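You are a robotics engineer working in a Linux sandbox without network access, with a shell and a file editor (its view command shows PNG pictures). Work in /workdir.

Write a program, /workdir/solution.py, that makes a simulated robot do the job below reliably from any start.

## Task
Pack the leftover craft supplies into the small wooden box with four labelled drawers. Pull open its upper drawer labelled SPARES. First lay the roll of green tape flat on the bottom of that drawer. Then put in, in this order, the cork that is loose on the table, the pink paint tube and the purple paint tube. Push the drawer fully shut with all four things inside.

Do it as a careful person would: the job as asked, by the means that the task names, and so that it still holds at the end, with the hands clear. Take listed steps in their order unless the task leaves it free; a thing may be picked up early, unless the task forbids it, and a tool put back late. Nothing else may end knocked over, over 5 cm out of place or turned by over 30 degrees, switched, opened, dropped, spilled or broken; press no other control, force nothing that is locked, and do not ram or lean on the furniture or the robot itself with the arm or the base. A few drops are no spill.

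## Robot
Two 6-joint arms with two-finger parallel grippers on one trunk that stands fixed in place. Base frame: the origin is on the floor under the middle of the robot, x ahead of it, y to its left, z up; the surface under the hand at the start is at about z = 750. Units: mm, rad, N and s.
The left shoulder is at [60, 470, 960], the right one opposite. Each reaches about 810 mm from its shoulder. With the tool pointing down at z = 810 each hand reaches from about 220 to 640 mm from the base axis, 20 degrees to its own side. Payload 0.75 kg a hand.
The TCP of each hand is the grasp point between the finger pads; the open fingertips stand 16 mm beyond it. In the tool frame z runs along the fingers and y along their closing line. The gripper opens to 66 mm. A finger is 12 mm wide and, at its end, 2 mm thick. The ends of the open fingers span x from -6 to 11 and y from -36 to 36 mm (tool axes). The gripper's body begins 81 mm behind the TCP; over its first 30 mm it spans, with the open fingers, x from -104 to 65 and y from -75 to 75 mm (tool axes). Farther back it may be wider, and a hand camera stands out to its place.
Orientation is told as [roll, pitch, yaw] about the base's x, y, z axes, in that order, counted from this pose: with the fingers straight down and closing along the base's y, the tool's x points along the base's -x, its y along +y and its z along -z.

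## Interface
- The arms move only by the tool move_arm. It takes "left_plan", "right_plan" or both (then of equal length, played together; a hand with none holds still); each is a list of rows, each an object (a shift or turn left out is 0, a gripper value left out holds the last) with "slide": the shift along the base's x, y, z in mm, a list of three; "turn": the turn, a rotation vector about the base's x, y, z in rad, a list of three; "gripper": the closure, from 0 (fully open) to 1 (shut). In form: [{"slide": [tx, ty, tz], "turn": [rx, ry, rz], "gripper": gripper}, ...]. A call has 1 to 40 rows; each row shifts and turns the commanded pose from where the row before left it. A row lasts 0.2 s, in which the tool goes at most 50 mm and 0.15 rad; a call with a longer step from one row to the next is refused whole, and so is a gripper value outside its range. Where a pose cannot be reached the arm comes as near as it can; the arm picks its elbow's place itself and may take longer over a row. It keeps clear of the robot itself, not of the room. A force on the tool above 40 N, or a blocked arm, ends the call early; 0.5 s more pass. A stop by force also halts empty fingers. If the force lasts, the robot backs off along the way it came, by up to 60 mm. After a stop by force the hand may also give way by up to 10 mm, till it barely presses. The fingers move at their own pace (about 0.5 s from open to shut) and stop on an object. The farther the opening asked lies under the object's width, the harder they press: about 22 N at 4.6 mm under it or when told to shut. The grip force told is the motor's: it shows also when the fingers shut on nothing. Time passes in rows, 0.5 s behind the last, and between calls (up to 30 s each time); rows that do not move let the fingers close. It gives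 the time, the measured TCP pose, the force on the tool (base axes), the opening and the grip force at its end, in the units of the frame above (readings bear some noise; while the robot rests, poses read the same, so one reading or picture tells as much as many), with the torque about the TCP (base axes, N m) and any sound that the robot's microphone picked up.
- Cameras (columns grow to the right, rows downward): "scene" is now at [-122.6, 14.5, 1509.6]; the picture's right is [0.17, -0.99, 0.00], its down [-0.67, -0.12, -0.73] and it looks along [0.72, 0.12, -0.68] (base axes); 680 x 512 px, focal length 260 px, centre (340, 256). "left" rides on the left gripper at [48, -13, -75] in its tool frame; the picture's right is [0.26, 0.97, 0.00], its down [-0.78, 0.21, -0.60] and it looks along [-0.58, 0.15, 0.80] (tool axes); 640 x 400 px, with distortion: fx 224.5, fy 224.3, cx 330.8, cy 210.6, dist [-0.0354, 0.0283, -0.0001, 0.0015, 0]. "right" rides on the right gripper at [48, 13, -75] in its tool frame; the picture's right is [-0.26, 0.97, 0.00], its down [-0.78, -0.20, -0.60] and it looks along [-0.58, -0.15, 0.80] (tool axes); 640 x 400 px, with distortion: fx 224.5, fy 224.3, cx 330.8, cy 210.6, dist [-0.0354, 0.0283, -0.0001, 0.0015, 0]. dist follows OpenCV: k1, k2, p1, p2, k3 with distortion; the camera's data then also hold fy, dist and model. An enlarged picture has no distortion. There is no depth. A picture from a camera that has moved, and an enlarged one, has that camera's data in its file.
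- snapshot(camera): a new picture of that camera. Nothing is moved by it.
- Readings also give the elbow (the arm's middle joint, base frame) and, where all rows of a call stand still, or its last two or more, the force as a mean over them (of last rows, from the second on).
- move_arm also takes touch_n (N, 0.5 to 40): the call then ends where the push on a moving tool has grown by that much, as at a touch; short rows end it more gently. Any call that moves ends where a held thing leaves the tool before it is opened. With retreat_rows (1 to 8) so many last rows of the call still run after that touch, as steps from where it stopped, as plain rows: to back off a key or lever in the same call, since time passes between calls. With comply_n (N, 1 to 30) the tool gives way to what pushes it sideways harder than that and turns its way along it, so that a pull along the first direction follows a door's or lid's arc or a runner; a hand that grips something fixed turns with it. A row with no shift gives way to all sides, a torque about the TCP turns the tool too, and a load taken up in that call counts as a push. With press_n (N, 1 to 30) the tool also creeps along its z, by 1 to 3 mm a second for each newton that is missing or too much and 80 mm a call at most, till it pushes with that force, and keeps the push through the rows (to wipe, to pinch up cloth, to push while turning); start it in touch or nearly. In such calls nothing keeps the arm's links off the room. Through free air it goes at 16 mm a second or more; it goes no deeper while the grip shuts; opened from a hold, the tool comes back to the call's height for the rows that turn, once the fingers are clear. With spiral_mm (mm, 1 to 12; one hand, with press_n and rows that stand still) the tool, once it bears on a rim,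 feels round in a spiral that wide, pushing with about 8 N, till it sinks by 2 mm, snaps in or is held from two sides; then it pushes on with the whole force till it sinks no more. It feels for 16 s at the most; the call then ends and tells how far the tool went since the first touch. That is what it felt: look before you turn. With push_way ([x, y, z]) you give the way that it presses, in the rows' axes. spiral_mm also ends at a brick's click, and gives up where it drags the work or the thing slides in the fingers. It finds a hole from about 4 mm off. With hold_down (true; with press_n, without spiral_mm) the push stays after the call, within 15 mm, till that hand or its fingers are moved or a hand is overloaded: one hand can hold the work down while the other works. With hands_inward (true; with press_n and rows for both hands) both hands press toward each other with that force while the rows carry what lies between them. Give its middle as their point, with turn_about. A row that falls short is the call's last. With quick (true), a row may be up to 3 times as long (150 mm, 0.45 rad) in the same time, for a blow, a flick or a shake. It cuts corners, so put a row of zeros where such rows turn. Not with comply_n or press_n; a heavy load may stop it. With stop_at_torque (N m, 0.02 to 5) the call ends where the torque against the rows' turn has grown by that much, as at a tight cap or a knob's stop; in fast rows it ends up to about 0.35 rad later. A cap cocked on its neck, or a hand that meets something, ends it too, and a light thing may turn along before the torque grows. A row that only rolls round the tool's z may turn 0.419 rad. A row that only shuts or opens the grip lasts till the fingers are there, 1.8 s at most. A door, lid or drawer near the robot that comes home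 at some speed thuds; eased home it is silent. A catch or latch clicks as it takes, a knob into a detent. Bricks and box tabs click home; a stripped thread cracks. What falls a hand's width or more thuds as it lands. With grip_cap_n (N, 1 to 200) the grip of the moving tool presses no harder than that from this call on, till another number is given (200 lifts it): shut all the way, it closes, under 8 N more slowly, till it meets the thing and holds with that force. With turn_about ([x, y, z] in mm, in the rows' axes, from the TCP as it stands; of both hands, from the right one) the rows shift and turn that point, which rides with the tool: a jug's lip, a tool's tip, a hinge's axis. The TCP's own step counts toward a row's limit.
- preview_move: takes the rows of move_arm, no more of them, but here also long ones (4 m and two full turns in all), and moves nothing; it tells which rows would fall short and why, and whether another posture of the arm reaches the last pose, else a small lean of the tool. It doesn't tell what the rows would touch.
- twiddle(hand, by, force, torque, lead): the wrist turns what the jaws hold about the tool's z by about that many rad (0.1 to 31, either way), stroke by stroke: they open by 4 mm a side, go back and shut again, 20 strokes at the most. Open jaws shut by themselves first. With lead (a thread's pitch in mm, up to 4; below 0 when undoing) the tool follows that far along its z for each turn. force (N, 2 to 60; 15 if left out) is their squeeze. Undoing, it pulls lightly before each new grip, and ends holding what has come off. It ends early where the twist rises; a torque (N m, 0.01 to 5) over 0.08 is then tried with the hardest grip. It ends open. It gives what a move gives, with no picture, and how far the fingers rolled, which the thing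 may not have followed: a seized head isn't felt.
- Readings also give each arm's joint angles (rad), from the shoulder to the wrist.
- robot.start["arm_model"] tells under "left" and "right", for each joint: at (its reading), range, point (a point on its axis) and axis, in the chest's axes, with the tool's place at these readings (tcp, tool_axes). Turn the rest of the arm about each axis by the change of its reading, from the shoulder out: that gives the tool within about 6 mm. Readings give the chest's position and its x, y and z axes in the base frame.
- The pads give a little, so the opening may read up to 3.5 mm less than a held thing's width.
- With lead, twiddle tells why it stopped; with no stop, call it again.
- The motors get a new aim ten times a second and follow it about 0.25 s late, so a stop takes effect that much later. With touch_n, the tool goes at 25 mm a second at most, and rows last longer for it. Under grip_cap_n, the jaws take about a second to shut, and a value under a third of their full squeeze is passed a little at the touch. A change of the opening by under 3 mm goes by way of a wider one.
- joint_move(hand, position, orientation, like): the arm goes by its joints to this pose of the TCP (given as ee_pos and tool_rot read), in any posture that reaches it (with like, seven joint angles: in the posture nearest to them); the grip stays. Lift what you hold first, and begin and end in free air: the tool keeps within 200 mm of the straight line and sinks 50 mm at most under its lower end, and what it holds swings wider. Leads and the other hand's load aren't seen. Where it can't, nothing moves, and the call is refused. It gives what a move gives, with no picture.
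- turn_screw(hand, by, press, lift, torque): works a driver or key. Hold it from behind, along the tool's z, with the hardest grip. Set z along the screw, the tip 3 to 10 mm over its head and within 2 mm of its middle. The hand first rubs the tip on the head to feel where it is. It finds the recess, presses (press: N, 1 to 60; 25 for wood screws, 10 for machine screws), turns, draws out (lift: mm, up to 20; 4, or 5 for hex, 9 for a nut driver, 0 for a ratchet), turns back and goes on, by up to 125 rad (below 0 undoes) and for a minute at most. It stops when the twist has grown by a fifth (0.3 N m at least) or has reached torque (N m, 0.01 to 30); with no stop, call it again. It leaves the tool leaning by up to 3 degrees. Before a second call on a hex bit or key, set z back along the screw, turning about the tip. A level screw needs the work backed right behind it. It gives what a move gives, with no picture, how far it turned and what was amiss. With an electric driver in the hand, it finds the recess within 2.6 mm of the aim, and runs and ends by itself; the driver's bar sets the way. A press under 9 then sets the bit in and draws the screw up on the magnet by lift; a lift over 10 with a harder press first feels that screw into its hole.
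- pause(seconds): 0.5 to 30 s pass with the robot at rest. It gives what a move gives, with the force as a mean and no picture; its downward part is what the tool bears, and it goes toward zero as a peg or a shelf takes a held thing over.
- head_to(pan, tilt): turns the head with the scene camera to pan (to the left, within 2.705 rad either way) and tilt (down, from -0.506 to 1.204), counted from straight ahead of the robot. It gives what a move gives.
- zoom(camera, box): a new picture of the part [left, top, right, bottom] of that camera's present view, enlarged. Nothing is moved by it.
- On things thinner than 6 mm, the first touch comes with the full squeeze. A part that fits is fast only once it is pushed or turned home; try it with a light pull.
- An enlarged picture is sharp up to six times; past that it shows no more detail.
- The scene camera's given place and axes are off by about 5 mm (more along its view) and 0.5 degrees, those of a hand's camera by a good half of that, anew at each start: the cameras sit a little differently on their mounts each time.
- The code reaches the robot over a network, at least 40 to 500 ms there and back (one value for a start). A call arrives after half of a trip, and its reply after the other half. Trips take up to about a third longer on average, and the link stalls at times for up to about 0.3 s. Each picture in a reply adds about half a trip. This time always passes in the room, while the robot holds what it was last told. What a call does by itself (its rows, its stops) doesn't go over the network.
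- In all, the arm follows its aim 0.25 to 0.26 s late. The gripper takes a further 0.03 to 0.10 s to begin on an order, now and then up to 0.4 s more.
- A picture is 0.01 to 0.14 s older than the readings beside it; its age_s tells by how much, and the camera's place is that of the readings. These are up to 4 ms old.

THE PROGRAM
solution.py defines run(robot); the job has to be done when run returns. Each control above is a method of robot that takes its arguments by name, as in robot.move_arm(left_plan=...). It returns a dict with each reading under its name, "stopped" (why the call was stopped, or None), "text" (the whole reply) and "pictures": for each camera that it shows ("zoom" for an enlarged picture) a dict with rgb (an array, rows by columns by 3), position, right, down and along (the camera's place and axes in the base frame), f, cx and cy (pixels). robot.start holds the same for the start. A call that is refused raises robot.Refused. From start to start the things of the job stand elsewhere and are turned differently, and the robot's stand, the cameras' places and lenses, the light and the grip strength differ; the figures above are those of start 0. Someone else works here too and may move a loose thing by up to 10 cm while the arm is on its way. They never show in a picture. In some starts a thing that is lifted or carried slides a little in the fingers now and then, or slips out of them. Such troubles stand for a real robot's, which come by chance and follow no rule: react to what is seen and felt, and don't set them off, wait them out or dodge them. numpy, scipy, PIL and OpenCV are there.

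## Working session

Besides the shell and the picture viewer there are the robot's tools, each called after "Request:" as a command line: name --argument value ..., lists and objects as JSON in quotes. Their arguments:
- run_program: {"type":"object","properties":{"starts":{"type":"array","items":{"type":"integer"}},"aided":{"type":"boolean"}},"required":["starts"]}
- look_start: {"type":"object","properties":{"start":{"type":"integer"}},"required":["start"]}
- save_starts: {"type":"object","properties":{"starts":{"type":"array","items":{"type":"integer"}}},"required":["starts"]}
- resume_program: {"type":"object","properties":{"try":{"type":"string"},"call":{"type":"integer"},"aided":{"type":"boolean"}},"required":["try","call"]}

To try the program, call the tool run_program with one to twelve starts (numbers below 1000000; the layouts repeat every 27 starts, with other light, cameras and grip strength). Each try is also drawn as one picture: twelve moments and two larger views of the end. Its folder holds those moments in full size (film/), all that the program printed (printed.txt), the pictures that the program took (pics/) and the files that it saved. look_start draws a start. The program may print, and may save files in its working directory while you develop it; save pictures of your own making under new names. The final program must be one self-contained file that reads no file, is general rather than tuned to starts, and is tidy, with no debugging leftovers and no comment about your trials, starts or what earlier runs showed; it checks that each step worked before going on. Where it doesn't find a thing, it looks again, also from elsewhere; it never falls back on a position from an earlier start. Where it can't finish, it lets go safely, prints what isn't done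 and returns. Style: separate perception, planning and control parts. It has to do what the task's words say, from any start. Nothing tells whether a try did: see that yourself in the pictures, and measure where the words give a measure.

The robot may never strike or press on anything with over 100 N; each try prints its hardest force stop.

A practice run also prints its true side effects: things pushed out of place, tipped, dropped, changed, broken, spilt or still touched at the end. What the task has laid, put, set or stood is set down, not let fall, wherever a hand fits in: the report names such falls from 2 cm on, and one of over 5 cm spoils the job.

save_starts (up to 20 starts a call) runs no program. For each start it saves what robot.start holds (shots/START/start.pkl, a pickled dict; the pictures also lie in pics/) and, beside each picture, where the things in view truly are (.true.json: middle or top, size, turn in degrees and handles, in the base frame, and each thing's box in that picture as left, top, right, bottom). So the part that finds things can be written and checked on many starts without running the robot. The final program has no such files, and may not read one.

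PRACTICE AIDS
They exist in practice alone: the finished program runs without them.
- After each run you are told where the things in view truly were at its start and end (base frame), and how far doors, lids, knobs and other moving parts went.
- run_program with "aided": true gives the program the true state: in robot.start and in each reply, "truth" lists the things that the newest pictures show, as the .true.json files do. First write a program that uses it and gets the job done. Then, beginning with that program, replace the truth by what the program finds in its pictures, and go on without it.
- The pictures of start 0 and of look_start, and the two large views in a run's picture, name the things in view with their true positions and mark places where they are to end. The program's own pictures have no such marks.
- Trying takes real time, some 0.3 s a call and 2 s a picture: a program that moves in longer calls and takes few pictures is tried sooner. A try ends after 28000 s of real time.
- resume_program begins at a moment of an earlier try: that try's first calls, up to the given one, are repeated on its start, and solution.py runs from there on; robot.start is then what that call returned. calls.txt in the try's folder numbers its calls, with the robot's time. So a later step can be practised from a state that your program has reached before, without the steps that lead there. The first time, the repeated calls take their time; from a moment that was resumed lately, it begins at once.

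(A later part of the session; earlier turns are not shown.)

```bash
cd /workdir && wc -l src/*.py && cat lib/mk.sh && cat src/k_task.py
```

```text
  179 src/a_geometry.py
  162 src/b_models.py
  287 src/c_vision.py
   56 src/d_calibration.py
  210 src/e_supplies.py
  286 src/g_planning.py
  146 src/h_control.py
  457 src/k_task.py
 1783 total
#!/bin/sh
cat /workdir/src/*.py "$@" > /workdir/solution.py


# =================================================================================================
# Control: knowing where things are
# =================================================================================================

class Setback(Exception):
    """A step went wrong in a way that calls for a fresh look."""


class Failure(Exception):
    """The job cannot go on."""


def check(stopped):
    if stopped:
        raise Setback(stopped)


class Workbench:
    """Keeps track of the chest and the supplies, and moves the hands about between them.

    Loose things are told in the world frame, packed ones as they lie with the drawer shut.
    """

    LABEL = "SPARES"
    SURE = {"tape": 0.55, "cork": 0.48, "pink tube": 0.48, "purple tube": 0.48}
    # Poses of the left hand (x, y, z; heading, lean and roll in degrees), mirrored for the right.
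    CHEST_VIEWS = ((-215, 110, 150, 0, 0, -20), (-155, 60, 100, -30, 20, -10),
                   (-85, 0, 185, -45, 30, -40), (-105, 0, 125, 0, 50, 0),
                   (-65, 0, 120, 0, 55, 0), (-60, 0, 130, -45, 30, -25))
    TABLE_VIEWS = ((-230, 60, 130, 0, 10, -10), (-200, 280, 170, 0, 0, 0),
                   (-260, 250, 200, 0, 0, 180), (-90, 230, 220, 0, 10, -30))

    def __init__(self, robot):
        self.link = Link(robot)
        self.eyes = Eyes(self.link)
        self.calibration = self.eyes.calibration
        self.arms = {hand: Arm(hand, self.link, self.calibration) for hand in HANDS}
        self.drawer, self.shut_reading = None, 0.0
        self.loose, self.packed, self.covered = {}, {}, np.zeros((0, 3))

    def planner(self, hand, without=None, drawer=None):
        loose = [thing for name, thing in self.loose.items() if name != without]
        room = Room(drawer or self.drawer, loose, list(self.packed.values()), self.covered)
        return Planner(hand, self.calibration, room)

    def travel(self, arm, target, held=None):
        load = np.vstack([finger_points(arm.opening)] + ([held.points] if held else []))
        arm.haven = None
        check(arm.follow(self.planner(arm.hand).route(arm.tool, target, load, 25 if held else 38)))
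        arm.haven = target

    def visit(self, arm, x, y, z, heading, lean, roll):
        side = np.sign(arm.kinematics.shoulder[1])
        target = pose((x, y * side + self.drawer.cell[0] / 2, z),
                      tool_rotation(*deg([heading * side, lean, roll * side])))
        self.travel(arm, self.planner(arm.hand).within_reach(target))

    def parking_pose(self, arm):
        side = np.sign(arm.kinematics.shoulder[1])
        return self.calibration.base() @ pose((310, 520 * side, TABLE_LEVEL + 330), TOOL_DOWN)

    def park(self):
        """Takes the hands out of the scene camera's way, and out of each other's."""
        for arm in self.arms.values():
            target = self.parking_pose(arm)
            if norm(arm.tool[:3, 3] - target[:3, 3]) > 60:
                self.travel(arm, target)

    # ---- the chest ----

    def find_chest(self):
        for arm in self.arms.values():
            check(arm.go(self.parking_pose(arm), 40))
        for pan, side in ((0.05, 50), (0.45, 400), (-0.35, -300)):
            self.eyes.face(pan, 0.8)
            view = self.eyes.zoom(np.array([500, side, TABLE_LEVEL + 40]), 420)
            chest = search_chest(view, TABLE_LEVEL, np.arange(400, 700, 40), side, 250)
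            if chest is not None and self.anchor_to(chest):
                return
        raise Failure("the chest was not found")

    def anchor_to(self, chest):
        """Sets the world frame on a roughly known chest and reads which drawer is the one."""
        view = self.eyes.zoom(apply(chest, (-30, 0, 90)), 200)
        view = view.placed(inv(chest) @ view.frame)
        view = view.placed(shifted(view.frame, -match_front(view, np.eye(4), 30, 30)[0]))
        fit = fit_camera(view, chest_outline(), pose(Z * CHEST_HEIGHT / 2),
                         np.array([10, 10, 10, deg(0.5), deg(0.5), deg(4)]), (8, 5, 3, 2))
        if fit is None or fit.share < 0.6:
            return False
        view = view.placed(fit.frame)
        cell = max(CELLS[CELLS[:, 1] > CHEST_HEIGHT / 2],
                   key=lambda cell: label_likeness(view, cell, self.LABEL))
        self.drawer, self.shut_reading = Drawer(cell, 0.0), drawer_travel(view, cell) or 0.0
        self.calibration.chest_guess, self.eyes.scene = chest, self.eyes.scene.placed(fit.frame)
        return True

    def track_chest(self):
        """Measures how far the drawer is out. Returns how far the chest has shifted."""
        view = self.eyes.zoom(np.array([-30, 0, 90]), 200)
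        motion = chest_motion(view, self.drawer.cell, np.eye(4))
        if motion is None:
            view = self.eyes.zoom(np.array([-30, 0, 90]), 330)
            guess = search_chest(view, 0, np.arange(-120, 121, 40), 0, 130)
            motion = None if guess is None else chest_motion(view, self.drawer.cell, guess)
        if motion is None:
            raise Setback("the chest is not in view")
        self.calibration.follow_chest(motion)
        self.eyes.scene = self.eyes.scene.placed(inv(motion) @ view.frame)
        travel = drawer_travel(view.placed(self.eyes.scene.frame), self.drawer.cell)
        if travel is None:
            raise Setback("the drawer's label is not in view")
        self.drawer = self.drawer._replace(out=travel - self.shut_reading)
        return norm(motion[:3, 3])

    def calibrate(self, arm):
        """Looks at the shut chest from several poses, to learn how the arm's readings err."""
        self.park()
        self.track_chest()
        good = 0
        for viewpoint in self.CHEST_VIEWS:
            self.visit(arm, *viewpoint)
            view, joints = self.eyes.from_hand(arm)
            if good < 2:
                view = view.placed(shifted(view.frame, -match_front(view, np.eye(4), 40, 30)[0]))
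            spread = np.repeat((12, deg(3)) if good < 2 else (5, deg(1.5)), 3)
            fit = fit_camera(view, chest_outline(), view.frame, spread, (10, 6, 3, 2)[good > 1:])
            if fit and fit.share > 0.65:
                self.calibration.add(arm.hand, joints, fit)
                good += 1
        if good < 4:
            raise Setback(f"the {arm.hand} hand does not see the chest well")
        return True

    def chest_in_place(self, arm):
        """Whether a hand in front of the chest sees it where it is thought to be."""
        view, _ = self.eyes.from_hand(arm)
        view.hide([box_corners(*self.drawer.box())])
        fit = fit_camera(view, chest_outline(self.drawer.cell), pose(Z * CHEST_HEIGHT / 2),
                         np.repeat((5, deg(1)), 3), (8, 4, 2))
        middle = Z * CHEST_HEIGHT / 2
        return (fit is not None and fit.share > 0.5
                and norm(apply(view.frame @ inv(fit.frame), middle) - middle) < 6)

    # ---- the supplies ----

    def hide_chest(self, view):
        boxes = [CHEST_BOX, self.drawer.box()] + self.drawer.knobs()
        view.hide([np.maximum(box_corners(*box), (-999, -999, 0)) for box in boxes])

    def search_table(self, views):
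        """Adds the supplies that the views show on the table to the loose ones."""
        base = inv(self.calibration.base())

        def on_table(point):
            return apply(base, point)[0] > 150 and point[0] < 130 and abs(point[1]) < 600

        for view in views:
            self.hide_chest(view)
        for name in sorted(set(SUPPLIES) - set(self.packed), reverse=True):
            if name not in self.loose:
                best = best_of(search_level(view, name, 0, on_table) for view in views)
                if not best or best.quality < self.SURE[name]:
                    continue
                self.loose[name] = best.thing
            for view in views:
                view.hide([self.loose[name].points])

    def survey(self):
        """Looks the table over with the scene camera."""
        base = self.calibration.base()
        views = [self.eyes.zoom(apply(base, (410, side, TABLE_LEVEL)), 310) for side in (260, -210)]
        self.loose = {}
        self.search_table(views)
        self.covered = np.vstack([clutter(view) for view in views])

    def search_with_hands(self, name):
        for arm in self.arms.values():
            check(arm.set_opening(FULL_OPENING))
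            for viewpoint in self.TABLE_VIEWS:
                if name not in self.loose:
                    self.visit(arm, *viewpoint)
                    self.search_table([self.eyes.from_hand(arm)[0]])
            self.park()

    def look_at(self, arm, thing):
        """Where a loose thing is, as the hand sees it from nearby."""
        view, _ = self.eyes.from_hand(arm)
        if not self.drawer.bears(thing.middle):
            self.hide_chest(view)
        found = fit_thing([view], thing, pose(thing.middle),
                          (10, 10, 0, 0, 0, 0 if thing.body.round else 0.2))
        if found.quality < 0.85 * self.SURE[thing.body.name] or found.in_view < 0.4:
            raise Setback(f"the {thing.body.name} is no longer where it was")
        return found.thing

    def look_in_hand(self, arm, held):
        view, joints = self.eyes.from_hand(arm)
        tool = self.calibration.tool(arm.hand, joints)
        return seen_in_hand(view.placed(inv(tool) @ view.frame), held)

    def look_in_drawer(self, arm, name, expected=None):
        """Notes a thing as packed if it lies well in the drawer, as loose if it lies amiss."""
        planner, above = self.planner(arm.hand), self.drawer.mouth.mean(axis=0) + Z * 45
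        heading = planner.heading_to(above)
        rot = tool_rotation(heading, deg(40), heading - np.sign(heading) * deg(150))
        check(arm.set_opening(FULL_OPENING))
        self.travel(arm, planner.within_reach(pose(above, rot)))
        views = [self.eyes.from_hand(arm)[0]]
        self.park()
        views.append(self.eyes.zoom(above - Z * 70, 130))
        for view in views:
            view.hide_around(self.drawer.mouth)
        found = search_drawer(views, name, self.drawer)
        if found is None or found.quality < (0.52 if name == "cork" else 0.3):
            return
        thing, sure = found.thing, found.quality > self.SURE[name]
        if name == "tape":
            amiss, lying = abs(thing.frame[2, 2]) < 0.93, thing.laid_on(self.drawer.floor)
        else:
            amiss = name != "cork" and sticks_out(views[0], thing, self.drawer)
            plausible = sure and thing.points[:, 2].max() < self.drawer.rim
            lying = thing if plausible else expected or thing.laid_on(self.drawer.floor + 19)
        if amiss:
            self.loose[name] = thing if thing.body.round else thing.unrolled()
        else:
            self.packed[name] = lying.moved(inv(self.drawer.frame))


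# =================================================================================================
# Control: the job
# =================================================================================================

class Packer(Workbench):
    """Does the job in rounds, each of which begins with a look at how things stand."""

    ROUNDS = 36
    OPEN, AJAR, SHUT = DRAWER_TRAVEL - 4, 15.0, 0.8

    def __init__(self, robot):
        super().__init__(robot)
        self.holding, self.released, self.jams = None, {}, 0

    def slide_drawer(self, out):
        """Takes the drawer by its knob and moves it till it is out so far."""
        grips = {hand: self.planner(hand).knob_grip() for hand in HANDS}
        hand = min(grips, key=lambda hand: grips[hand][1])
        arm, grip = self.arms[hand], grips[hand][0]
        self.travel(arm, grip @ pose(-Z * 45))
        check(arm.set_opening(38))
        if not self.chest_in_place(arm):
            raise Setback("the chest is no longer where it was")
        check(arm.settle(grip @ pose(-Z * 14)))
        check(arm.go(grip, 5))
        check(arm.set_opening(0))
        if not arm.grips(2 * KNOB_RADIUS):
            raise Setback("the fingers missed the knob")
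        grip, start = arm.tool, self.drawer.out
        for stage in drawer_stages(start, out):
            last = stage == out
            stopped = arm.go(shifted(grip, X * (start - stage)), 1.2 if last else 6, free=not last)
            self.drawer = self.drawer._replace(out=start + grip[0, 3] - arm.tool[0, 3])
            arm.haven = arm.tool @ pose(-Z * 45)
            check(stopped)
            if out < start and not last and not self.chest_in_place(arm):
                break
        check(arm.set_opening(38))
        check(arm.go(arm.haven, 12))

    def take(self, arm, plan):
        """Picks a loose thing up."""
        thing, reach, body = plan.thing, inv(plan.grasp), plan.thing.body
        self.travel(arm, thing.frame @ reach @ pose(-Z * Planner.APPROACH))
        check(arm.set_opening(FULL_OPENING))
        thing = self.look_at(arm, thing)
        check(arm.set_opening(body.gape))
        check(arm.settle(thing.frame @ reach @ pose(-Z * 32)))
        target = self.look_at(arm, thing).frame @ reach
        check(arm.go(target @ pose(-Z * 14), 8))
        check(arm.go(target, 5, free=False))
        if arm.tool[2, 3] - target[2, 3] > 2:
            check(arm.go(target, 3, free=False))
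        check(arm.relax())
        check(arm.set_opening(0))
        if not arm.grips(body.width):
            raise Setback(f"the fingers missed the {body.name}")
        missed_by = apply(inv(arm.tool), target[:3, 3]) * (1, 0, 1)
        self.holding = arm, Thing(body, shifted(plan.grasp, missed_by))
        del self.loose[body.name]
        check(arm.go(shifted(target @ pose(-Z * 20), Z * 15), 8, free=False))

    def carry_to(self, target):
        """Carries the held thing to a tool pose. Returns whether it has slid in the fingers."""
        arm, before = self.holding
        self.travel(arm, target, before)
        if not arm.grips(before.body.width):
            raise Setback(f"the {before.body.name} has left the fingers")
        held = self.look_in_hand(arm, before)
        self.holding = arm, held
        return held is not before

    def let_go(self, opening):
        arm, held = self.holding
        self.holding = None
        check(arm.set_opening(opening))
        return held.moved(arm.tool)

    def set_down(self):
        """Sets the held thing on a free place of the table."""
        arm, held = self.holding
        spot = self.planner(arm.hand).spot(held)
        self.carry_to(shifted(spot @ inv(held.frame), Z * 45))
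        held = self.holding[1]
        target = shifted(spot @ inv(held.frame), Z)
        check(arm.go(shifted(target, Z * 12), 10))
        check(arm.go(target, 4, free=False))
        check(arm.relax())
        self.loose[held.body.name] = self.let_go(held.body.gape)
        check(arm.go(target @ pose(-Z * Planner.APPROACH), 12))

    def stow(self):
        """Sets the held thing down in the drawer and looks how it has come to lie."""
        for _ in range(4):
            arm, held = self.holding
            place, out = self.planner(arm.hand).place(held), self.drawer.out
            if place.cost > Planner.HOPELESS + 10:
                raise Setback(f"the {held.body.name} does not fit in as it is held")
            slid = self.carry_to(shifted(place.tool, place.way * Planner.ENTRY))
            if self.track_chest() < 2 and abs(self.drawer.out - out) < 2 and not slid:
                break
        else:
            raise Setback(f"the {held.body.name} does not stay put in the fingers")
        for rise in (66, 40, 14):
            check(arm.go(shifted(place.tool, place.way * rise), 7))
        check(arm.go(place.tool, 3.5, free=False))
        name, thing = held.body.name, self.let_go(held.body.loose)
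        self.released[name] = thing.laid_on(thing.middle[2] - place.fall - held.body.height)
        check(arm.go(shifted(place.tool, place.way * 20), 4, free=False))
        check(arm.go(arm.haven, 10))
        self.look_in_drawer(arm, name, self.released[name])

    def find(self, name):
        """Looks for a thing on the table, in the drawer, and on the table again from the hands."""
        self.survey()
        if name not in self.loose and self.drawer.out > self.OPEN:
            for arm in self.arms.values():
                if name not in self.loose and name not in self.packed:
                    self.look_in_drawer(arm, name, self.released.get(name))
        if name not in self.loose and name not in self.packed:
            self.search_with_hands(name)

    def pack(self, name):
        """Takes the next step toward having a thing in the drawer."""
        self.find(name)
        if name in self.packed:
            return
        if name not in self.loose:
            if self.drawer.out < self.OPEN:
                return self.slide_drawer(DRAWER_TRAVEL - 0.5)
            if name == "tape" or name not in self.released:
                raise Failure(f"the {name} was not found")
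            self.packed[name] = self.released[name].moved(inv(self.drawer.frame))
            return
        self.released.pop(name, None)
        opened = self.drawer._replace(out=max(self.drawer.out, self.OPEN))
        plan = plan_move([self.planner(hand, name, opened) for hand in HANDS], self.loose[name])
        if plan and self.drawer.out < self.OPEN:
            return self.slide_drawer(DRAWER_TRAVEL - 0.5)
        if not plan:
            plan = plan_aside([self.planner(hand, name) for hand in HANDS], self.loose[name])
        if not plan:
            if self.drawer.out < self.AJAR + 5 or self.drawer.bears(self.loose[name].middle):
                raise Failure(f"the {name} is out of reach")
            return self.slide_drawer(self.AJAR)
        self.take(self.arms[plan.hand], plan)
        if plan.aside is None:
            self.stow()
        else:
            self.set_down()

    def shut_drawer(self):
        self.slide_drawer(-2)
        self.park()
        if self.track_chest() > 4 and self.drawer.out > self.SHUT:
            self.jams += 1
            self.packed = {name: thing for name, thing in self.packed.items() if thing.body.round}
            raise (Setback if self.jams < 2 else Failure)("something blocks the drawer")

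    def advance(self):
        """Does what is due. Returns True when the job is done."""
        if self.holding:
            self.set_down()
        self.park()
        self.track_chest()
        due = [name for name in SUPPLIES if name not in self.packed]
        if due:
            self.pack(due[0])
        elif self.drawer.out > self.SHUT:
            self.shut_drawer()
        return not due and self.drawer.out <= self.SHUT

    def retreat(self):
        """Brings the hands back into free air; only a thing that is well held comes along."""
        if self.holding and not self.holding[0].grips(self.holding[1].body.width):
            self.holding = None
        for arm in self.arms.values():
            if arm.haven is not None and norm(arm.tool[:3, 3] - arm.haven[:3, 3]) > 15:
                arm.relax()
                if not self.holding:
                    arm.set_opening(arm.opening + 8)
                arm.go(arm.haven, 8, free=False)

    def persist(self, step, rounds):
        """Repeats a step until it reports that its aim is met."""
        for _ in range(rounds):
            try:
                if step():
                    return
            except (Setback, self.link.robot.Refused) as setback:
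                print("looking again:", setback)
                self.retreat()
        raise Failure("there were too many setbacks")

    def work(self):
        self.find_chest()
        for arm in self.arms.values():
            self.persist(lambda: self.calibrate(arm), 3)
        self.persist(self.advance, self.ROUNDS)

    def give_up(self):
        """Puts down what is held and takes the hands away."""
        def clear():
            if self.holding:
                self.set_down()
            self.park()
            return True

        if self.drawer:
            with contextlib.suppress(Failure):
                self.persist(clear, 3)

    def undone(self):
        steps = [f"the {name} is not in the drawer" for name in SUPPLIES if name not in self.packed]
        return steps + ["the drawer is not shut"] * bool(self.drawer and self.drawer.out > self.SHUT)


def run(robot):
    packer = Packer(robot)
    try:
        packer.work()
    except (Failure, Setback) as problem:
        packer.give_up()
        print(f"Stopped, as {problem}. Not done:", "; ".join(packer.undone()))
    else:
        print("Done: all four things are in the drawer, and it is shut.")
```

```bash
cd /workdir && cat src/h_control.py && cat lib/trace.py
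```

```text
# =================================================================================================
# Control: arms and cameras
# =================================================================================================

class Link:
    """Calls the robot and keeps its newest readings."""

    def __init__(self, robot):
        self.robot, self.readings = robot, dict(robot.start)

    def call(self, control, **arguments):
        reply = getattr(self.robot, control)(**arguments)
        self.readings.update(reply)
        return reply

    def read_tool(self, hand):
        rot = Rotation.from_euler("xyz", self.readings[hand + "_tool_rot"]).as_matrix()
        return pose(self.readings[hand + "_ee_pos"], rot @ TOOL_DOWN)


class Arm:
    """Leads a soft arm along a path, commanding ahead by what friction and sag hold it back.

    Its haven is a pose in free air that it can go straight back to.
    """

    REVERSAL = np.array([2, 1.5, 4, 6, 6, 6]) / 1000
    LEARNING = 0.4

    def __init__(self, hand, link, calibration):
        self.hand, self.link, self.calibration = hand, link, calibration
        self.kinematics = calibration.kinematics[hand]
        self.bias, self.sense = np.zeros(6), np.zeros(6)
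        self.commanded = pose(link.read_tool(hand)[:3, 3], TOOL_DOWN)
        self.haven = None

    @property
    def joints(self):
        return self.kinematics.inverse(self.link.read_tool(self.hand))

    @property
    def tool(self):
        return self.calibration.tool(self.hand, self.joints)

    @property
    def opening(self):
        return self.link.readings[self.hand + "_gripper_width"]

    def _lag(self, joints):
        shoulder, elbow = self.kinematics.gravity_load(joints)
        sag = np.array([0, 10.4 - 4.7 * shoulder, 3.8 * elbow - 13.7, 0, 0, 0])
        friction = np.array([2.4, 12.2 + 1.35 * shoulder, 6.5, 2, 4, 2])
        return self.bias + (sag + friction * self.sense) / 1000

    def _rows(self, path):
        rows, before = [], self.joints
        for joints in path:
            self.sense = np.clip(self.sense + (joints - before) / self.REVERSAL, -1, 1)
            for aim in interpolate(self.commanded,
                                   self.kinematics.forward(joints + self._lag(joints)), 48, 0.14):
                rows.append({"slide": list(aim[:3, 3] - self.commanded[:3, 3]),
                             "turn": list(rotvec(aim[:3, :3] @ self.commanded[:3, :3].T))})
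                self.commanded = aim
            before = joints
        return rows

    def _send(self, rows):
        for first in range(0, len(rows), 40):
            plan = {self.hand + "_plan": rows[first:first + 40]}
            stopped = self.link.call("move_arm", **plan)["stopped"]
            if stopped:
                self.sense[:] = 0
                self.commanded = self.kinematics.forward(self.joints + self._lag(self.joints))
                return stopped
        return None

    def follow(self, poses, free=True):
        """Goes through world poses, one a row. Returns why it was stopped, or None."""
        path = self.calibration.joints(self.hand, np.asarray(poses))
        stopped = self._send(self._rows(path))
        if free and not stopped:
            self.bias += self.LEARNING * (path[-1] - self.joints) * np.abs(self.sense)
        return stopped

    def go(self, target, step=35, free=True):
        return self.follow(interpolate(self.tool, target, step, step * 0.0035), free)

    def settle(self, target, tolerance=1.8):
        """Goes to a pose in free air, and corrects what it misses by."""
        for _ in range(3):
            stopped = self.go(target, 10)
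            if stopped or norm(self.tool[:3, 3] - target[:3, 3]) < tolerance:
                return stopped
        return None

    def relax(self):
        """Stays where it is, but leans neither on its joints' friction nor on what it touches."""
        self.sense[:] = 0
        return self._send(self._rows([self.joints]))

    def set_opening(self, opening):
        return self._send([{"gripper": float(np.clip(1 - opening / FULL_OPENING, 0, 1))}])

    def grips(self, width):
        return 0.5 * width < self.opening < 1.5 * width + 3


class Eyes:
    """Takes pictures and places them in the world."""

    def __init__(self, link):
        self.link, self.scene = link, None
        start = link.readings
        self.told_mounts, mounts = {}, {}
        for hand in HANDS:
            view = View(start["pictures"][hand])
            told = self.told_mounts[hand] = inv(link.read_tool(hand)) @ view.frame
            found = find_mount(view.placed(told), start[hand + "_gripper_width"])
            mounts[hand] = told if found is None else found
        self.calibration = Calibration(
            {hand: Kinematics(start["arm_model"][hand], np.array(start["chest position"]))
             for hand in HANDS}, mounts)

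    def face(self, pan, tilt):
        self.link.call("head_to", pan=pan, tilt=tilt)
        self.scene = View(self.link.call("snapshot", camera="scene")["pictures"]["scene"])

    def zoom(self, point, half_width):
        """An enlarged scene picture that spans so many mm to each side of a point."""
        size = self.scene.size
        half = size / size[0] * np.clip(half_width * self.scene.scale_at(point), 57, size[0] / 2)
        middle = np.clip(self.scene.project(point), half, size - half)
        box = [int(edge) for edge in np.concatenate([middle - half, middle + half])]
        reply = self.link.call("zoom", camera="scene", box=box)
        return View(reply["pictures"]["zoom"]).placed(self.scene.frame)

    def from_hand(self, arm):
        """A hand picture with the fingers masked, and the joint readings that go with it."""
        view = View(self.link.call("snapshot", camera=arm.hand)["pictures"][arm.hand])
        joints = arm.kinematics.inverse(view.frame @ inv(self.told_mounts[arm.hand]))
        view = view.placed(self.calibration.camera(arm.hand, joints))
        tool = self.calibration.tool(arm.hand, joints)
        view.hide(apply(tool, finger_edges(arm.opening)[:, :4]).reshape(2, -1, 3), 3)
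        return view, joints


import pickle,time,sys
np.set_printoptions(precision=1,suppress=True,linewidth=250)
LOG=[]; TXT=open('trace.txt','w'); P={}; NC=[0]
def say(*a): print(NC[0],*a,file=TXT,flush=True)
def wrap(cls,name,after):
    f=getattr(cls,name) if cls else globals()[name]
    def g(*a,**k):
        r=f(*a,**k); after(r,*a,**k); return r
    setattr(cls,name,g) if cls else globals().__setitem__(name,g)
def caller():
    f=sys._getframe(); n=[]
    while f:
        if isinstance(f.f_locals.get('self'),Packer) and f.f_code.co_name not in('persist','advance','work','check','<lambda>','<listcomp>','<dictcomp>'): n.append(f.f_code.co_name)
        f=f.f_back
    return '<'.join(n[:2])
def tw(F): t=untwist(F); return np.r_[t[:3],np.degrees(t[3:])]
def st(th): return None if th is None else (th.body.name,SUPPLIES[th.body.name].index(th.body),th.frame)
def keep(v,cam):
    p=P['p']; LOG.append(dict(n=NC[0],tag=caller(),cam=cam,rgb=cv2.imencode('.png',v.rgb)[1],pic={k:x for k,x in P['pic'].items() if k!='rgb'},frame=v.frame,tools={h:a.tool for h,a in p.arms.items()},open={h:a.opening for h,a in p.arms.items()},base=p.calibration.base(),drawer=p.drawer and tuple(p.drawer),truth=P.get('truth'),fits=[],packed=[st(t) for t in p.packed.values()],joints={h:a.joints for h,a in p.arms.items()},mounts=p.calibration.mounts))
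def on_call(r,s,control,**k):
    NC[0]+=1
    if r.get('pictures'): P['pic']=list(r['pictures'].values())[0]
    P['truth']=r.get('truth')
    t=r.get('text','')
    if r.get('stopped'): say('STOPPED',r['stopped']); print(NC[0],'STOPPED',caller())
    for l in t.splitlines():
        if any(w in l.lower() for w in('sound','thud','click','heard','short')): say('TEXT',l[:200])
wrap(Link,'call',on_call)
wrap(Packer,'__init__',lambda r,s,robot:P.__setitem__('p',s))
wrap(Eyes,'zoom',lambda r,s,*a:keep(r,'zoom')); wrap(Eyes,'from_hand',lambda r,s,arm:keep(r[0],arm.hand))
def on_follow(r,s,poses,free=True):
    T=np.asarray(poses)[-1]; e=s.tool
    say(caller(),s.hand[0],len(poses),T[:3,3],'err',e[:3,3]-T[:3,3],'%.1f'%np.degrees(angle_between(e,T)),'F',s.link.readings[s.hand+'_force'],'w',s.opening,'el %.2f'%s.joints[2],r or '')
wrap(Arm,'follow',on_follow)
wrap(Arm,'set_opening',lambda r,s,o,**k:say(caller(),'opening',round(o,1),'->',s.opening,'tcp',s.tool[:3,3]))
def on_add(r,s,h,q,f): say('sight',h,'%.2f'%f.share,'res',tw(inv(f.frame)@s.camera(h,q)))
wrap(Calibration,'add',on_add)
wrap(Calibration,'follow_chest',lambda r,s,m:say('chest moved',tw(m),'total',tw(s.motion)))
wrap(Workbench,'track_chest',lambda r,s:say('drawer out %.1f'%s.drawer.out))
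wrap(Workbench,'search_table',lambda r,s,v:say('loose',{n:t.frame[:3,3] for n,t in s.loose.items()}))
wrap(None,'search_level',lambda r,v,n,*a:say('  search',n,r and (r.thing.frame[:3,3],SUPPLIES[n].index(r.thing.body),'%.2f %.2f'%(r.quality,r.in_view))))
def on_fit(r,views,thing,*a,**k):
    c=caller()
    if 'search' in c or 'look_in_drawer' in c: return
    say('  fit',c,thing.body.name,'moved',r.thing.frame[:3,3]-thing.frame[:3,3],np.degrees(rotvec(r.thing.frame[:3,:3]@thing.frame[:3,:3].T)),'%.2f %.2f'%(r.quality,r.in_view))
    LOG[-1]['fits'].append((st(thing),st(r.thing),r.quality,r.in_view,views[0].frame))
wrap(None,'fit_thing',on_fit)
wrap(None,'plan_move',lambda r,pl,th:say('PLAN',th.body.name,r and (r.hand,'%.1f'%r.cost,'aside' if r.aside is not None else '','lean %.0f'%np.degrees(np.arccos(-r.grasp[2,2])))))
wrap(Planner,'place',lambda r,s,h:say('PLACE',h.body.name,'cost %.1f clear %.1f fall %.1f'%(r.cost,r.clearance,r.fall),'at',(r.tool@h.frame)[:3,3],'ypr',Rotation.from_matrix((r.tool@h.frame)[:3,:3]).as_euler('ZYX',degrees=True),'way',r.way))
wrap(None,'search_drawer',lambda r,v,n,d:(say('INDRAWER',n,r and ('%.2f %.2f'%(r.quality,r.in_view),r.thing.middle,'top %.0f'%r.thing.points[:,2].max(),'tilt %.0f'%np.degrees(np.arccos(r.thing.frame[2,2])))),LOG[-1]['fits'].append((None,r and st(r.thing),r and r.quality,0,v[1].frame))))
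wrap(None,'sticks_out',lambda r,*a:r and say('STICKS OUT'))
wrap(None,'seen_in_hand',lambda r,v,h:r is not h and say('SLID',tw(inv(pose(PAD))@r.frame@inv(h.frame)@pose(PAD))))
def on_fc(r,view,*a):
    c=caller()
    if 'calibrate' not in c: say('  fit_camera',c,r and ('%.2f'%r.share,apply(view.frame@inv(r.frame),Z*85)-Z*85))
wrap(None,'fit_camera',on_fc)
wrap(Packer,'retreat',lambda r,s:say('RETREAT',sys.exc_info()[1]))
_run=run
def run(robot):
    t=time.time()
    try: _run(robot)
    finally:
        pickle.dump(LOG,open('log.pkl','wb')); print('real %.0f s, cpu %.0f s'%(time.time()-t,time.process_time()))
```

```bash
cd /workdir && cat src/a_geometry.py src/b_models.py
```

```text
"""Packs tape, a cork and two paint tubes into the SPARES drawer of a small wooden chest.

Lengths are in mm, angles in rad, and poses are 4 x 4 matrices. The world frame is where the
chest is first seen: its origin lies on the table under the middle of the chest's front, x points
into the chest, y to the left and z up.
"""
import contextlib
import copy
import itertools
from collections import namedtuple

import cv2
import numpy as np
from scipy.optimize import differential_evolution, least_squares
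from scipy.spatial.transform import Rotation

# =================================================================================================
# Geometry
# =================================================================================================

X, Y, Z = np.eye(3)
TOOL_DOWN = np.diag([-1.0, 1.0, -1.0])
HANDS = ("left", "right")
deg = np.radians
norm = np.linalg.norm


def unit(v):
    return v / np.maximum(norm(v, axis=-1, keepdims=True), 1e-9)


def turn(vector):
    flat = Rotation.from_rotvec(np.reshape(vector, (-1, 3))).as_matrix()
    return flat.reshape(np.shape(vector) + (3,))


def rotvec(rot):
    return Rotation.from_matrix(rot).as_rotvec()


def pose(at=(0, 0, 0), rot=np.eye(3)):
    at, rot = np.asarray(at, float), np.asarray(rot, float)
    out = np.zeros(np.broadcast_shapes(at.shape[:-1], rot.shape[:-2]) + (4, 4))
    out[..., :3, :3], out[..., :3, 3], out[..., 3, 3] = rot, at, 1
    return out


def inv(frame):
    return np.linalg.inv(frame)


def apply(frame, points):
    """Points (n x 3, or one) of one frame or of a stack of frames, told in the parent frame."""
    points = np.asarray(points, float)
    origin = frame[..., :3, 3] if points.ndim == 1 else frame[..., None, :3, 3]
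    return points @ np.swapaxes(frame[..., :3, :3], -1, -2) + origin


def twist(six):
    return pose(six[..., :3], turn(six[..., 3:]))


def untwist(frame):
    return np.concatenate([frame[..., :3, 3], rotvec(frame[..., :3, :3])], -1)


def flat_pose(x, y, z, yaw):
    return pose((x, y, z), turn(Z * yaw))


def shifted(frame, by):
    return pose(by) @ frame


def angle_between(a, b):
    return norm(rotvec(b[..., :3, :3] @ np.swapaxes(a[..., :3, :3], -1, -2)), axis=-1)


def interpolate(a, b, step, swing):
    """Poses from just after a up to b, at most step (mm) and swing (rad) apart."""
    shift, spin = b[:3, 3] - a[:3, 3], rotvec(b[:3, :3] @ a[:3, :3].T)
    count = int(max(1, np.ceil(norm(shift) / step), np.ceil(norm(spin) / swing)))
    share = np.arange(1, count + 1)[:, None] / count
    return pose(a[:3, 3] + share * shift, turn(share * spin) @ a[:3, :3])


def tool_rotation(heading, lean, roll):
    """Fingers rolled about the vertical, then leaned so that they point toward the heading."""
    heading, lean, roll = np.broadcast_arrays(heading, lean, roll)
    hinge = np.stack([np.sin(heading), -np.cos(heading), 0 * heading], -1)
    return turn(hinge * lean[..., None]) @ turn(roll[..., None] * Z) @ TOOL_DOWN


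def grid(*axes):
    return np.array(list(itertools.product(*axes)), float)


def box_corners(low, high):
    return grid(*zip(low, high))


def box_distance(points, low, high):
    """Signed distance to a box, along the axis on which it is largest."""
    gaps = [np.abs(points[..., k] - np.float32((low[k] + high[k]) / 2))
            - np.float32((high[k] - low[k]) / 2) for k in range(3)]
    return np.maximum(np.maximum(gaps[0], gaps[1]), gaps[2])


def circle(radius, height, count=24, radius_y=None):
    angle = np.arange(count) * 2 * np.pi / count
    radius_y = radius if radius_y is None else radius_y
    return np.stack([radius * np.cos(angle), radius_y * np.sin(angle), 0 * angle + height], -1)


def minimise(cost, bounds, population, rounds, seed=0):
    """Searches within bounds for the least of a cost that takes one row for each variable."""
    low, high = np.array(bounds, float).T
    found = differential_evolution(
        lambda shares: cost(low[:, None] + shares * (high - low)[:, None]), [(0, 1)] * len(low),
        strategy="randtobest1bin", popsize=population // len(low), maxiter=rounds,
        mutation=(0.4, 0.9), recombination=0.9, tol=0, atol=0.05, seed=seed, polish=False,
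        vectorized=True, updating="deferred")
    return low + found.x * (high - low), found.fun


class Kinematics:
    """A six-joint arm: waist, shoulder, elbow, forearm roll, wrist pitch and tool roll."""

    ELBOW_OFFSET = np.arctan2(60, 300)

    def __init__(self, model, chest_position):
        points = np.array(model["point"])
        self.shoulder = points[1] + chest_position
        self.upper = norm(points[3] - points[1])
        self.fore = norm(points[5] - points[3])
        self.hand = norm(np.array(model["tcp"]) - points[5])
        self.limits = np.array(model["range"])[[0, 1, 3, 4, 5, 6]]

    @staticmethod
    def _about(axis, angle):
        return turn(np.asarray(angle)[..., None] * axis)

    def links(self, q):
        """Elbow and wrist positions and the tool pose."""
        waist = self._about(Z, q[..., 0])
        upper = waist @ self._about(Y, q[..., 1] + self.ELBOW_OFFSET)
        fore = waist @ self._about(Y, q[..., 1] + q[..., 2])
        elbow = self.shoulder + upper[..., 2] * self.upper
        wrist = elbow + fore[..., 2] * self.fore
        rot = (fore @ self._about(Z, q[..., 3]) @ self._about(Y, q[..., 4])
               @ self._about(Z, q[..., 5]))
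        return elbow, wrist, pose(wrist + rot[..., 2] * self.hand, rot)

    def forward(self, q):
        return self.links(q)[2]

    def inverse(self, tool):
        """Joint angles with the elbow up; a pose out of reach gives a straight elbow."""
        wrist = tool[..., :3, 3] - tool[..., :3, 2] * self.hand - self.shoulder
        span, a, b = norm(wrist, axis=-1), self.upper, self.fore
        waist = np.arctan2(wrist[..., 1], wrist[..., 0])
        slope = np.arctan2(np.hypot(wrist[..., 0], wrist[..., 1]), wrist[..., 2])
        rise = np.arccos(np.clip((a * a + span ** 2 - b * b) / (2 * a * span), -1, 1))
        bend = np.arccos(np.clip((span ** 2 - a * a - b * b) / (2 * a * b), -1, 1))
        fore = self._about(Z, waist) @ self._about(Y, slope - rise + bend)
        m = np.swapaxes(fore, -1, -2) @ tool[..., :3, :3]
        return np.stack([waist, slope - rise - self.ELBOW_OFFSET, bend + self.ELBOW_OFFSET,
                         np.arctan2(m[..., 1, 2], m[..., 0, 2]),
                         np.arccos(np.clip(m[..., 2, 2], -1, 1)),
                         np.arctan2(m[..., 2, 1], -m[..., 2, 0])], -1)

    def gravity_load(self, q):
        """Rough torques (N m) that the links' weight puts on the shoulder and the elbow."""
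        elbow, wrist, tool = self.links(q)
        outward = np.array([np.cos(q[0]), np.sin(q[0]), 0])
        forearm = 0.74 * 0.63 * (wrist - elbow) + 0.72 * (0.62 * wrist + 0.38 * tool[:3, 3] - elbow)
        upper = 1.98 * (elbow - self.shoulder)
        return 9.81e-3 * (upper + forearm) @ outward, 9.81e-3 * forearm @ outward


# =================================================================================================
# Shapes of the chest, the supplies and the gripper
# =================================================================================================

TABLE_LEVEL = 750.0
CHEST_HALF_WIDTH, CHEST_DEPTH, CHEST_HEIGHT = 105, 140, 170
CHEST_BOX = ((0, -CHEST_HALF_WIDTH, -20), (CHEST_DEPTH, CHEST_HALF_WIDTH, CHEST_HEIGHT))
CELLS = grid((51, -51), (126, 44))
CELL_HALF, FRONT_HALF = np.array([48.0, 38.0]), np.array([45.0, 35.3])
LABEL_SHIFT, LABEL_HALF = np.array([0, 18.5]), np.array([23.1, 7.2])
KNOB_OUT, KNOB_DROP, KNOB_RADIUS = 16.0, 9.5, 9.0
DRAWER_LENGTH, DRAWER_WALL, DRAWER_TRAVEL = 128.0, 3.3, 95.0


class Drawer(namedtuple("Drawer", "cell out")):
    """The drawer in a cell (y, z) of the chest, pulled out by some way."""

    def box(self, inset=0.0):
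        return (np.append(-self.out, self.cell - FRONT_HALF) + inset,
                np.append(DRAWER_LENGTH - self.out, self.cell + FRONT_HALF) - inset)

    @property
    def frame(self):
        return pose(-X * self.out)

    @property
    def floor(self):
        return self.box(DRAWER_WALL)[0][2]

    @property
    def rim(self):
        return self.box()[1][2]

    @property
    def mouth(self):
        """Corners of the opening that is clear of the chest."""
        low, high = self.box(DRAWER_WALL)
        return grid((low[0], 0), (low[1], high[1]), [self.rim])

    @property
    def knob(self):
        return np.array([-self.out - KNOB_OUT, self.cell[0], self.cell[1] - KNOB_DROP])

    def knobs(self):
        """Boxes around all four knobs with their stems."""
        balls = [Drawer(cell, self.out * np.allclose(cell, self.cell)).knob for cell in CELLS]
        return [(ball - KNOB_RADIUS, ball + KNOB_RADIUS + X * KNOB_OUT) for ball in balls]

    def bears(self, points):
        """Which points are in the drawer or above it."""
        low, high = self.box()
        return box_distance(points, low, high + Z * 500) < 0

    def intrusion(self, points):
        """How deep the deepest of some points lies beyond the inside of the floor and walls."""
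        low, high = self.box(DRAWER_WALL)
        beyond = box_distance(points, low, high + Z * 500)
        return np.minimum(beyond, self.rim - points[..., 2]).max(axis=-1)


class Body:
    """A supply in one of the postures in which it rests: z is up, the origin is its middle.

    It is lofted through elliptic sections (place on its axis, two radii). The fingers pinch it
    along y, anywhere between two points, with their tips between two heights over the ground.
    """

    def __init__(self, name, sections, pitch, width, pinch, tip_heights, hole=0.0, band=0.0):
        self.name, self.width, self.hole, self.band = name, width, hole, band
        self.sections, self.posture = np.array(sections, float), turn(Y * deg(pitch))
        self.pinch, self.tip_heights = np.array(pinch, float), tip_heights
        self.gape, self.loose = 42.0 if hole else width + 20, width + 7
        self.round = pitch % 180 == 0
        self.points = self.loft(9, 24 if hole else 8)
        self.height = -self.loft(1, 24)[:, 2].min()

    def ring(self, place, count=24, scale=1.0):
        radii = [np.interp(place, self.sections[:, 0], self.sections[:, k]) for k in (1, 2)]
        return circle(radii[0] * scale, place, count, radii[1] * scale) @ self.posture.T

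    def loft(self, spacing, count, scale=1.0, span=None):
        first, last = span or self.sections[[0, -1], 0]
        places = np.linspace(first, last, int((last - first) / spacing) + 2)
        return np.vstack([self.ring(place, count, scale) for place in places])

    def filling(self):
        inner = self.hole / self.sections[0, 1]
        return np.vstack([self.loft(1.5, 120, scale) for scale in np.linspace(inner, 1, 10)])


def tube_body(name, length, cap, barrel, crimp):
    end = length / 2
    sections = [(-end, cap, cap), (11 - end, cap, cap), (14.5 - end, barrel, barrel),
                (-4, 0.8 * barrel, 1.13 * barrel), (end - 5.5, 0.8, crimp), (end, 0.8, crimp)]
    return Body(name, sections, 94, 2.1 * barrel, [(-27, 0), (-4, 0)], (1, 1), band=17)


CORK_SECTIONS = [(-16, 8.3, 8.3), (16, 10.7, 10.7)]
SUPPLIES = {
    "tape": [Body("tape", [(-9.5, 31, 31), (9.5, 31, 31)], 0, 13.5, [(0, 24.2)] * 2, (3, 6), 17.5)],
    "cork": [Body("cork", CORK_SECTIONS, 0, 21, [(0, 0)] * 2, (14, 21)),
             Body("cork", CORK_SECTIONS, 85.7, 20, [(0, 0)] * 2, (3, 3)),
             Body("cork", CORK_SECTIONS, 180, 19, [(0, 0)] * 2, (14, 21))],
    "pink tube": [tube_body("pink tube", 95, 5.5, 6.6, 9.5)],
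    "purple tube": [tube_body("purple tube", 97, 6.5, 7.7, 11)],
}


class Thing(namedtuple("Thing", "body frame")):
    @property
    def middle(self):
        return self.frame[:3, 3]

    @property
    def points(self):
        return apply(self.frame, self.body.points)

    def moved(self, frame):
        return Thing(self.body, frame @ self.frame)

    def laid_on(self, level):
        yaw = np.arctan2(self.frame[1, 0], self.frame[0, 0])
        return Thing(self.body, flat_pose(*self.middle[:2], level + self.body.height, yaw))

    def unrolled(self):
        """A tube turned about its length so that its y is level."""
        along = self.frame[:3, 0]
        across = unit(np.cross(Z, along))
        return Thing(self.body, pose(self.middle,
                                     np.column_stack([along, across, np.cross(along, across)])))


FULL_OPENING = 66.0
PAD = np.array([3.5, 0, 9.0])
# Sections of a finger: z, least and most x, least and most y outward from the pad.
FINGER = np.array([(16, -1, 8.4, 0, 2), (0, -7, 12.5, 0, 8.8), (-38, -21, 22, 4, 25),
                   (-53, -28, 26, 6, 27), (-78, -28, 26, 6, 27)])
GRIPPER_BOXES = [((-38, -76, -105), (30, 76, -78)), ((36, -26, -97), (65, 26, -72)),
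                 ((-115, -23, -145), (-40, 23, -97)), ((-40, -38, -235), (30, 38, -105))]


def finger_edges(opening, depths=FINGER[:, 0]):
    """Points on the long edges of the fingers, by finger and depth (tool z)."""
    bounds = np.array([np.interp(depths, FINGER[::-1, 0], FINGER[::-1, k]) for k in range(5)])
    edges = np.stack([bounds[[i, j, 0]].T for i in (1, 2) for j in (3, 4)], 1) + Y * opening / 2
    return np.stack([edges, edges * [1, -1, 1]])


def finger_points(opening):
    return finger_edges(opening, np.linspace(16, -78, 22)).reshape(-1, 3)


def edge_points(low, high, spacing):
    """Points on the edges of a box, but for those of its back."""
    lattice = grid(*[np.linspace(a, b, int((b - a) / spacing) + 2) for a, b in zip(low, high)])
    on_edge = np.sum((lattice == low) | (lattice == high), axis=1) >= 2
    return lattice[on_edge & (lattice[:, 2] > low[2])]


HOUSING = np.vstack([edge_points(*box, spacing) for box, spacing in zip(GRIPPER_BOXES, (8, 7, 9, 35))])
```

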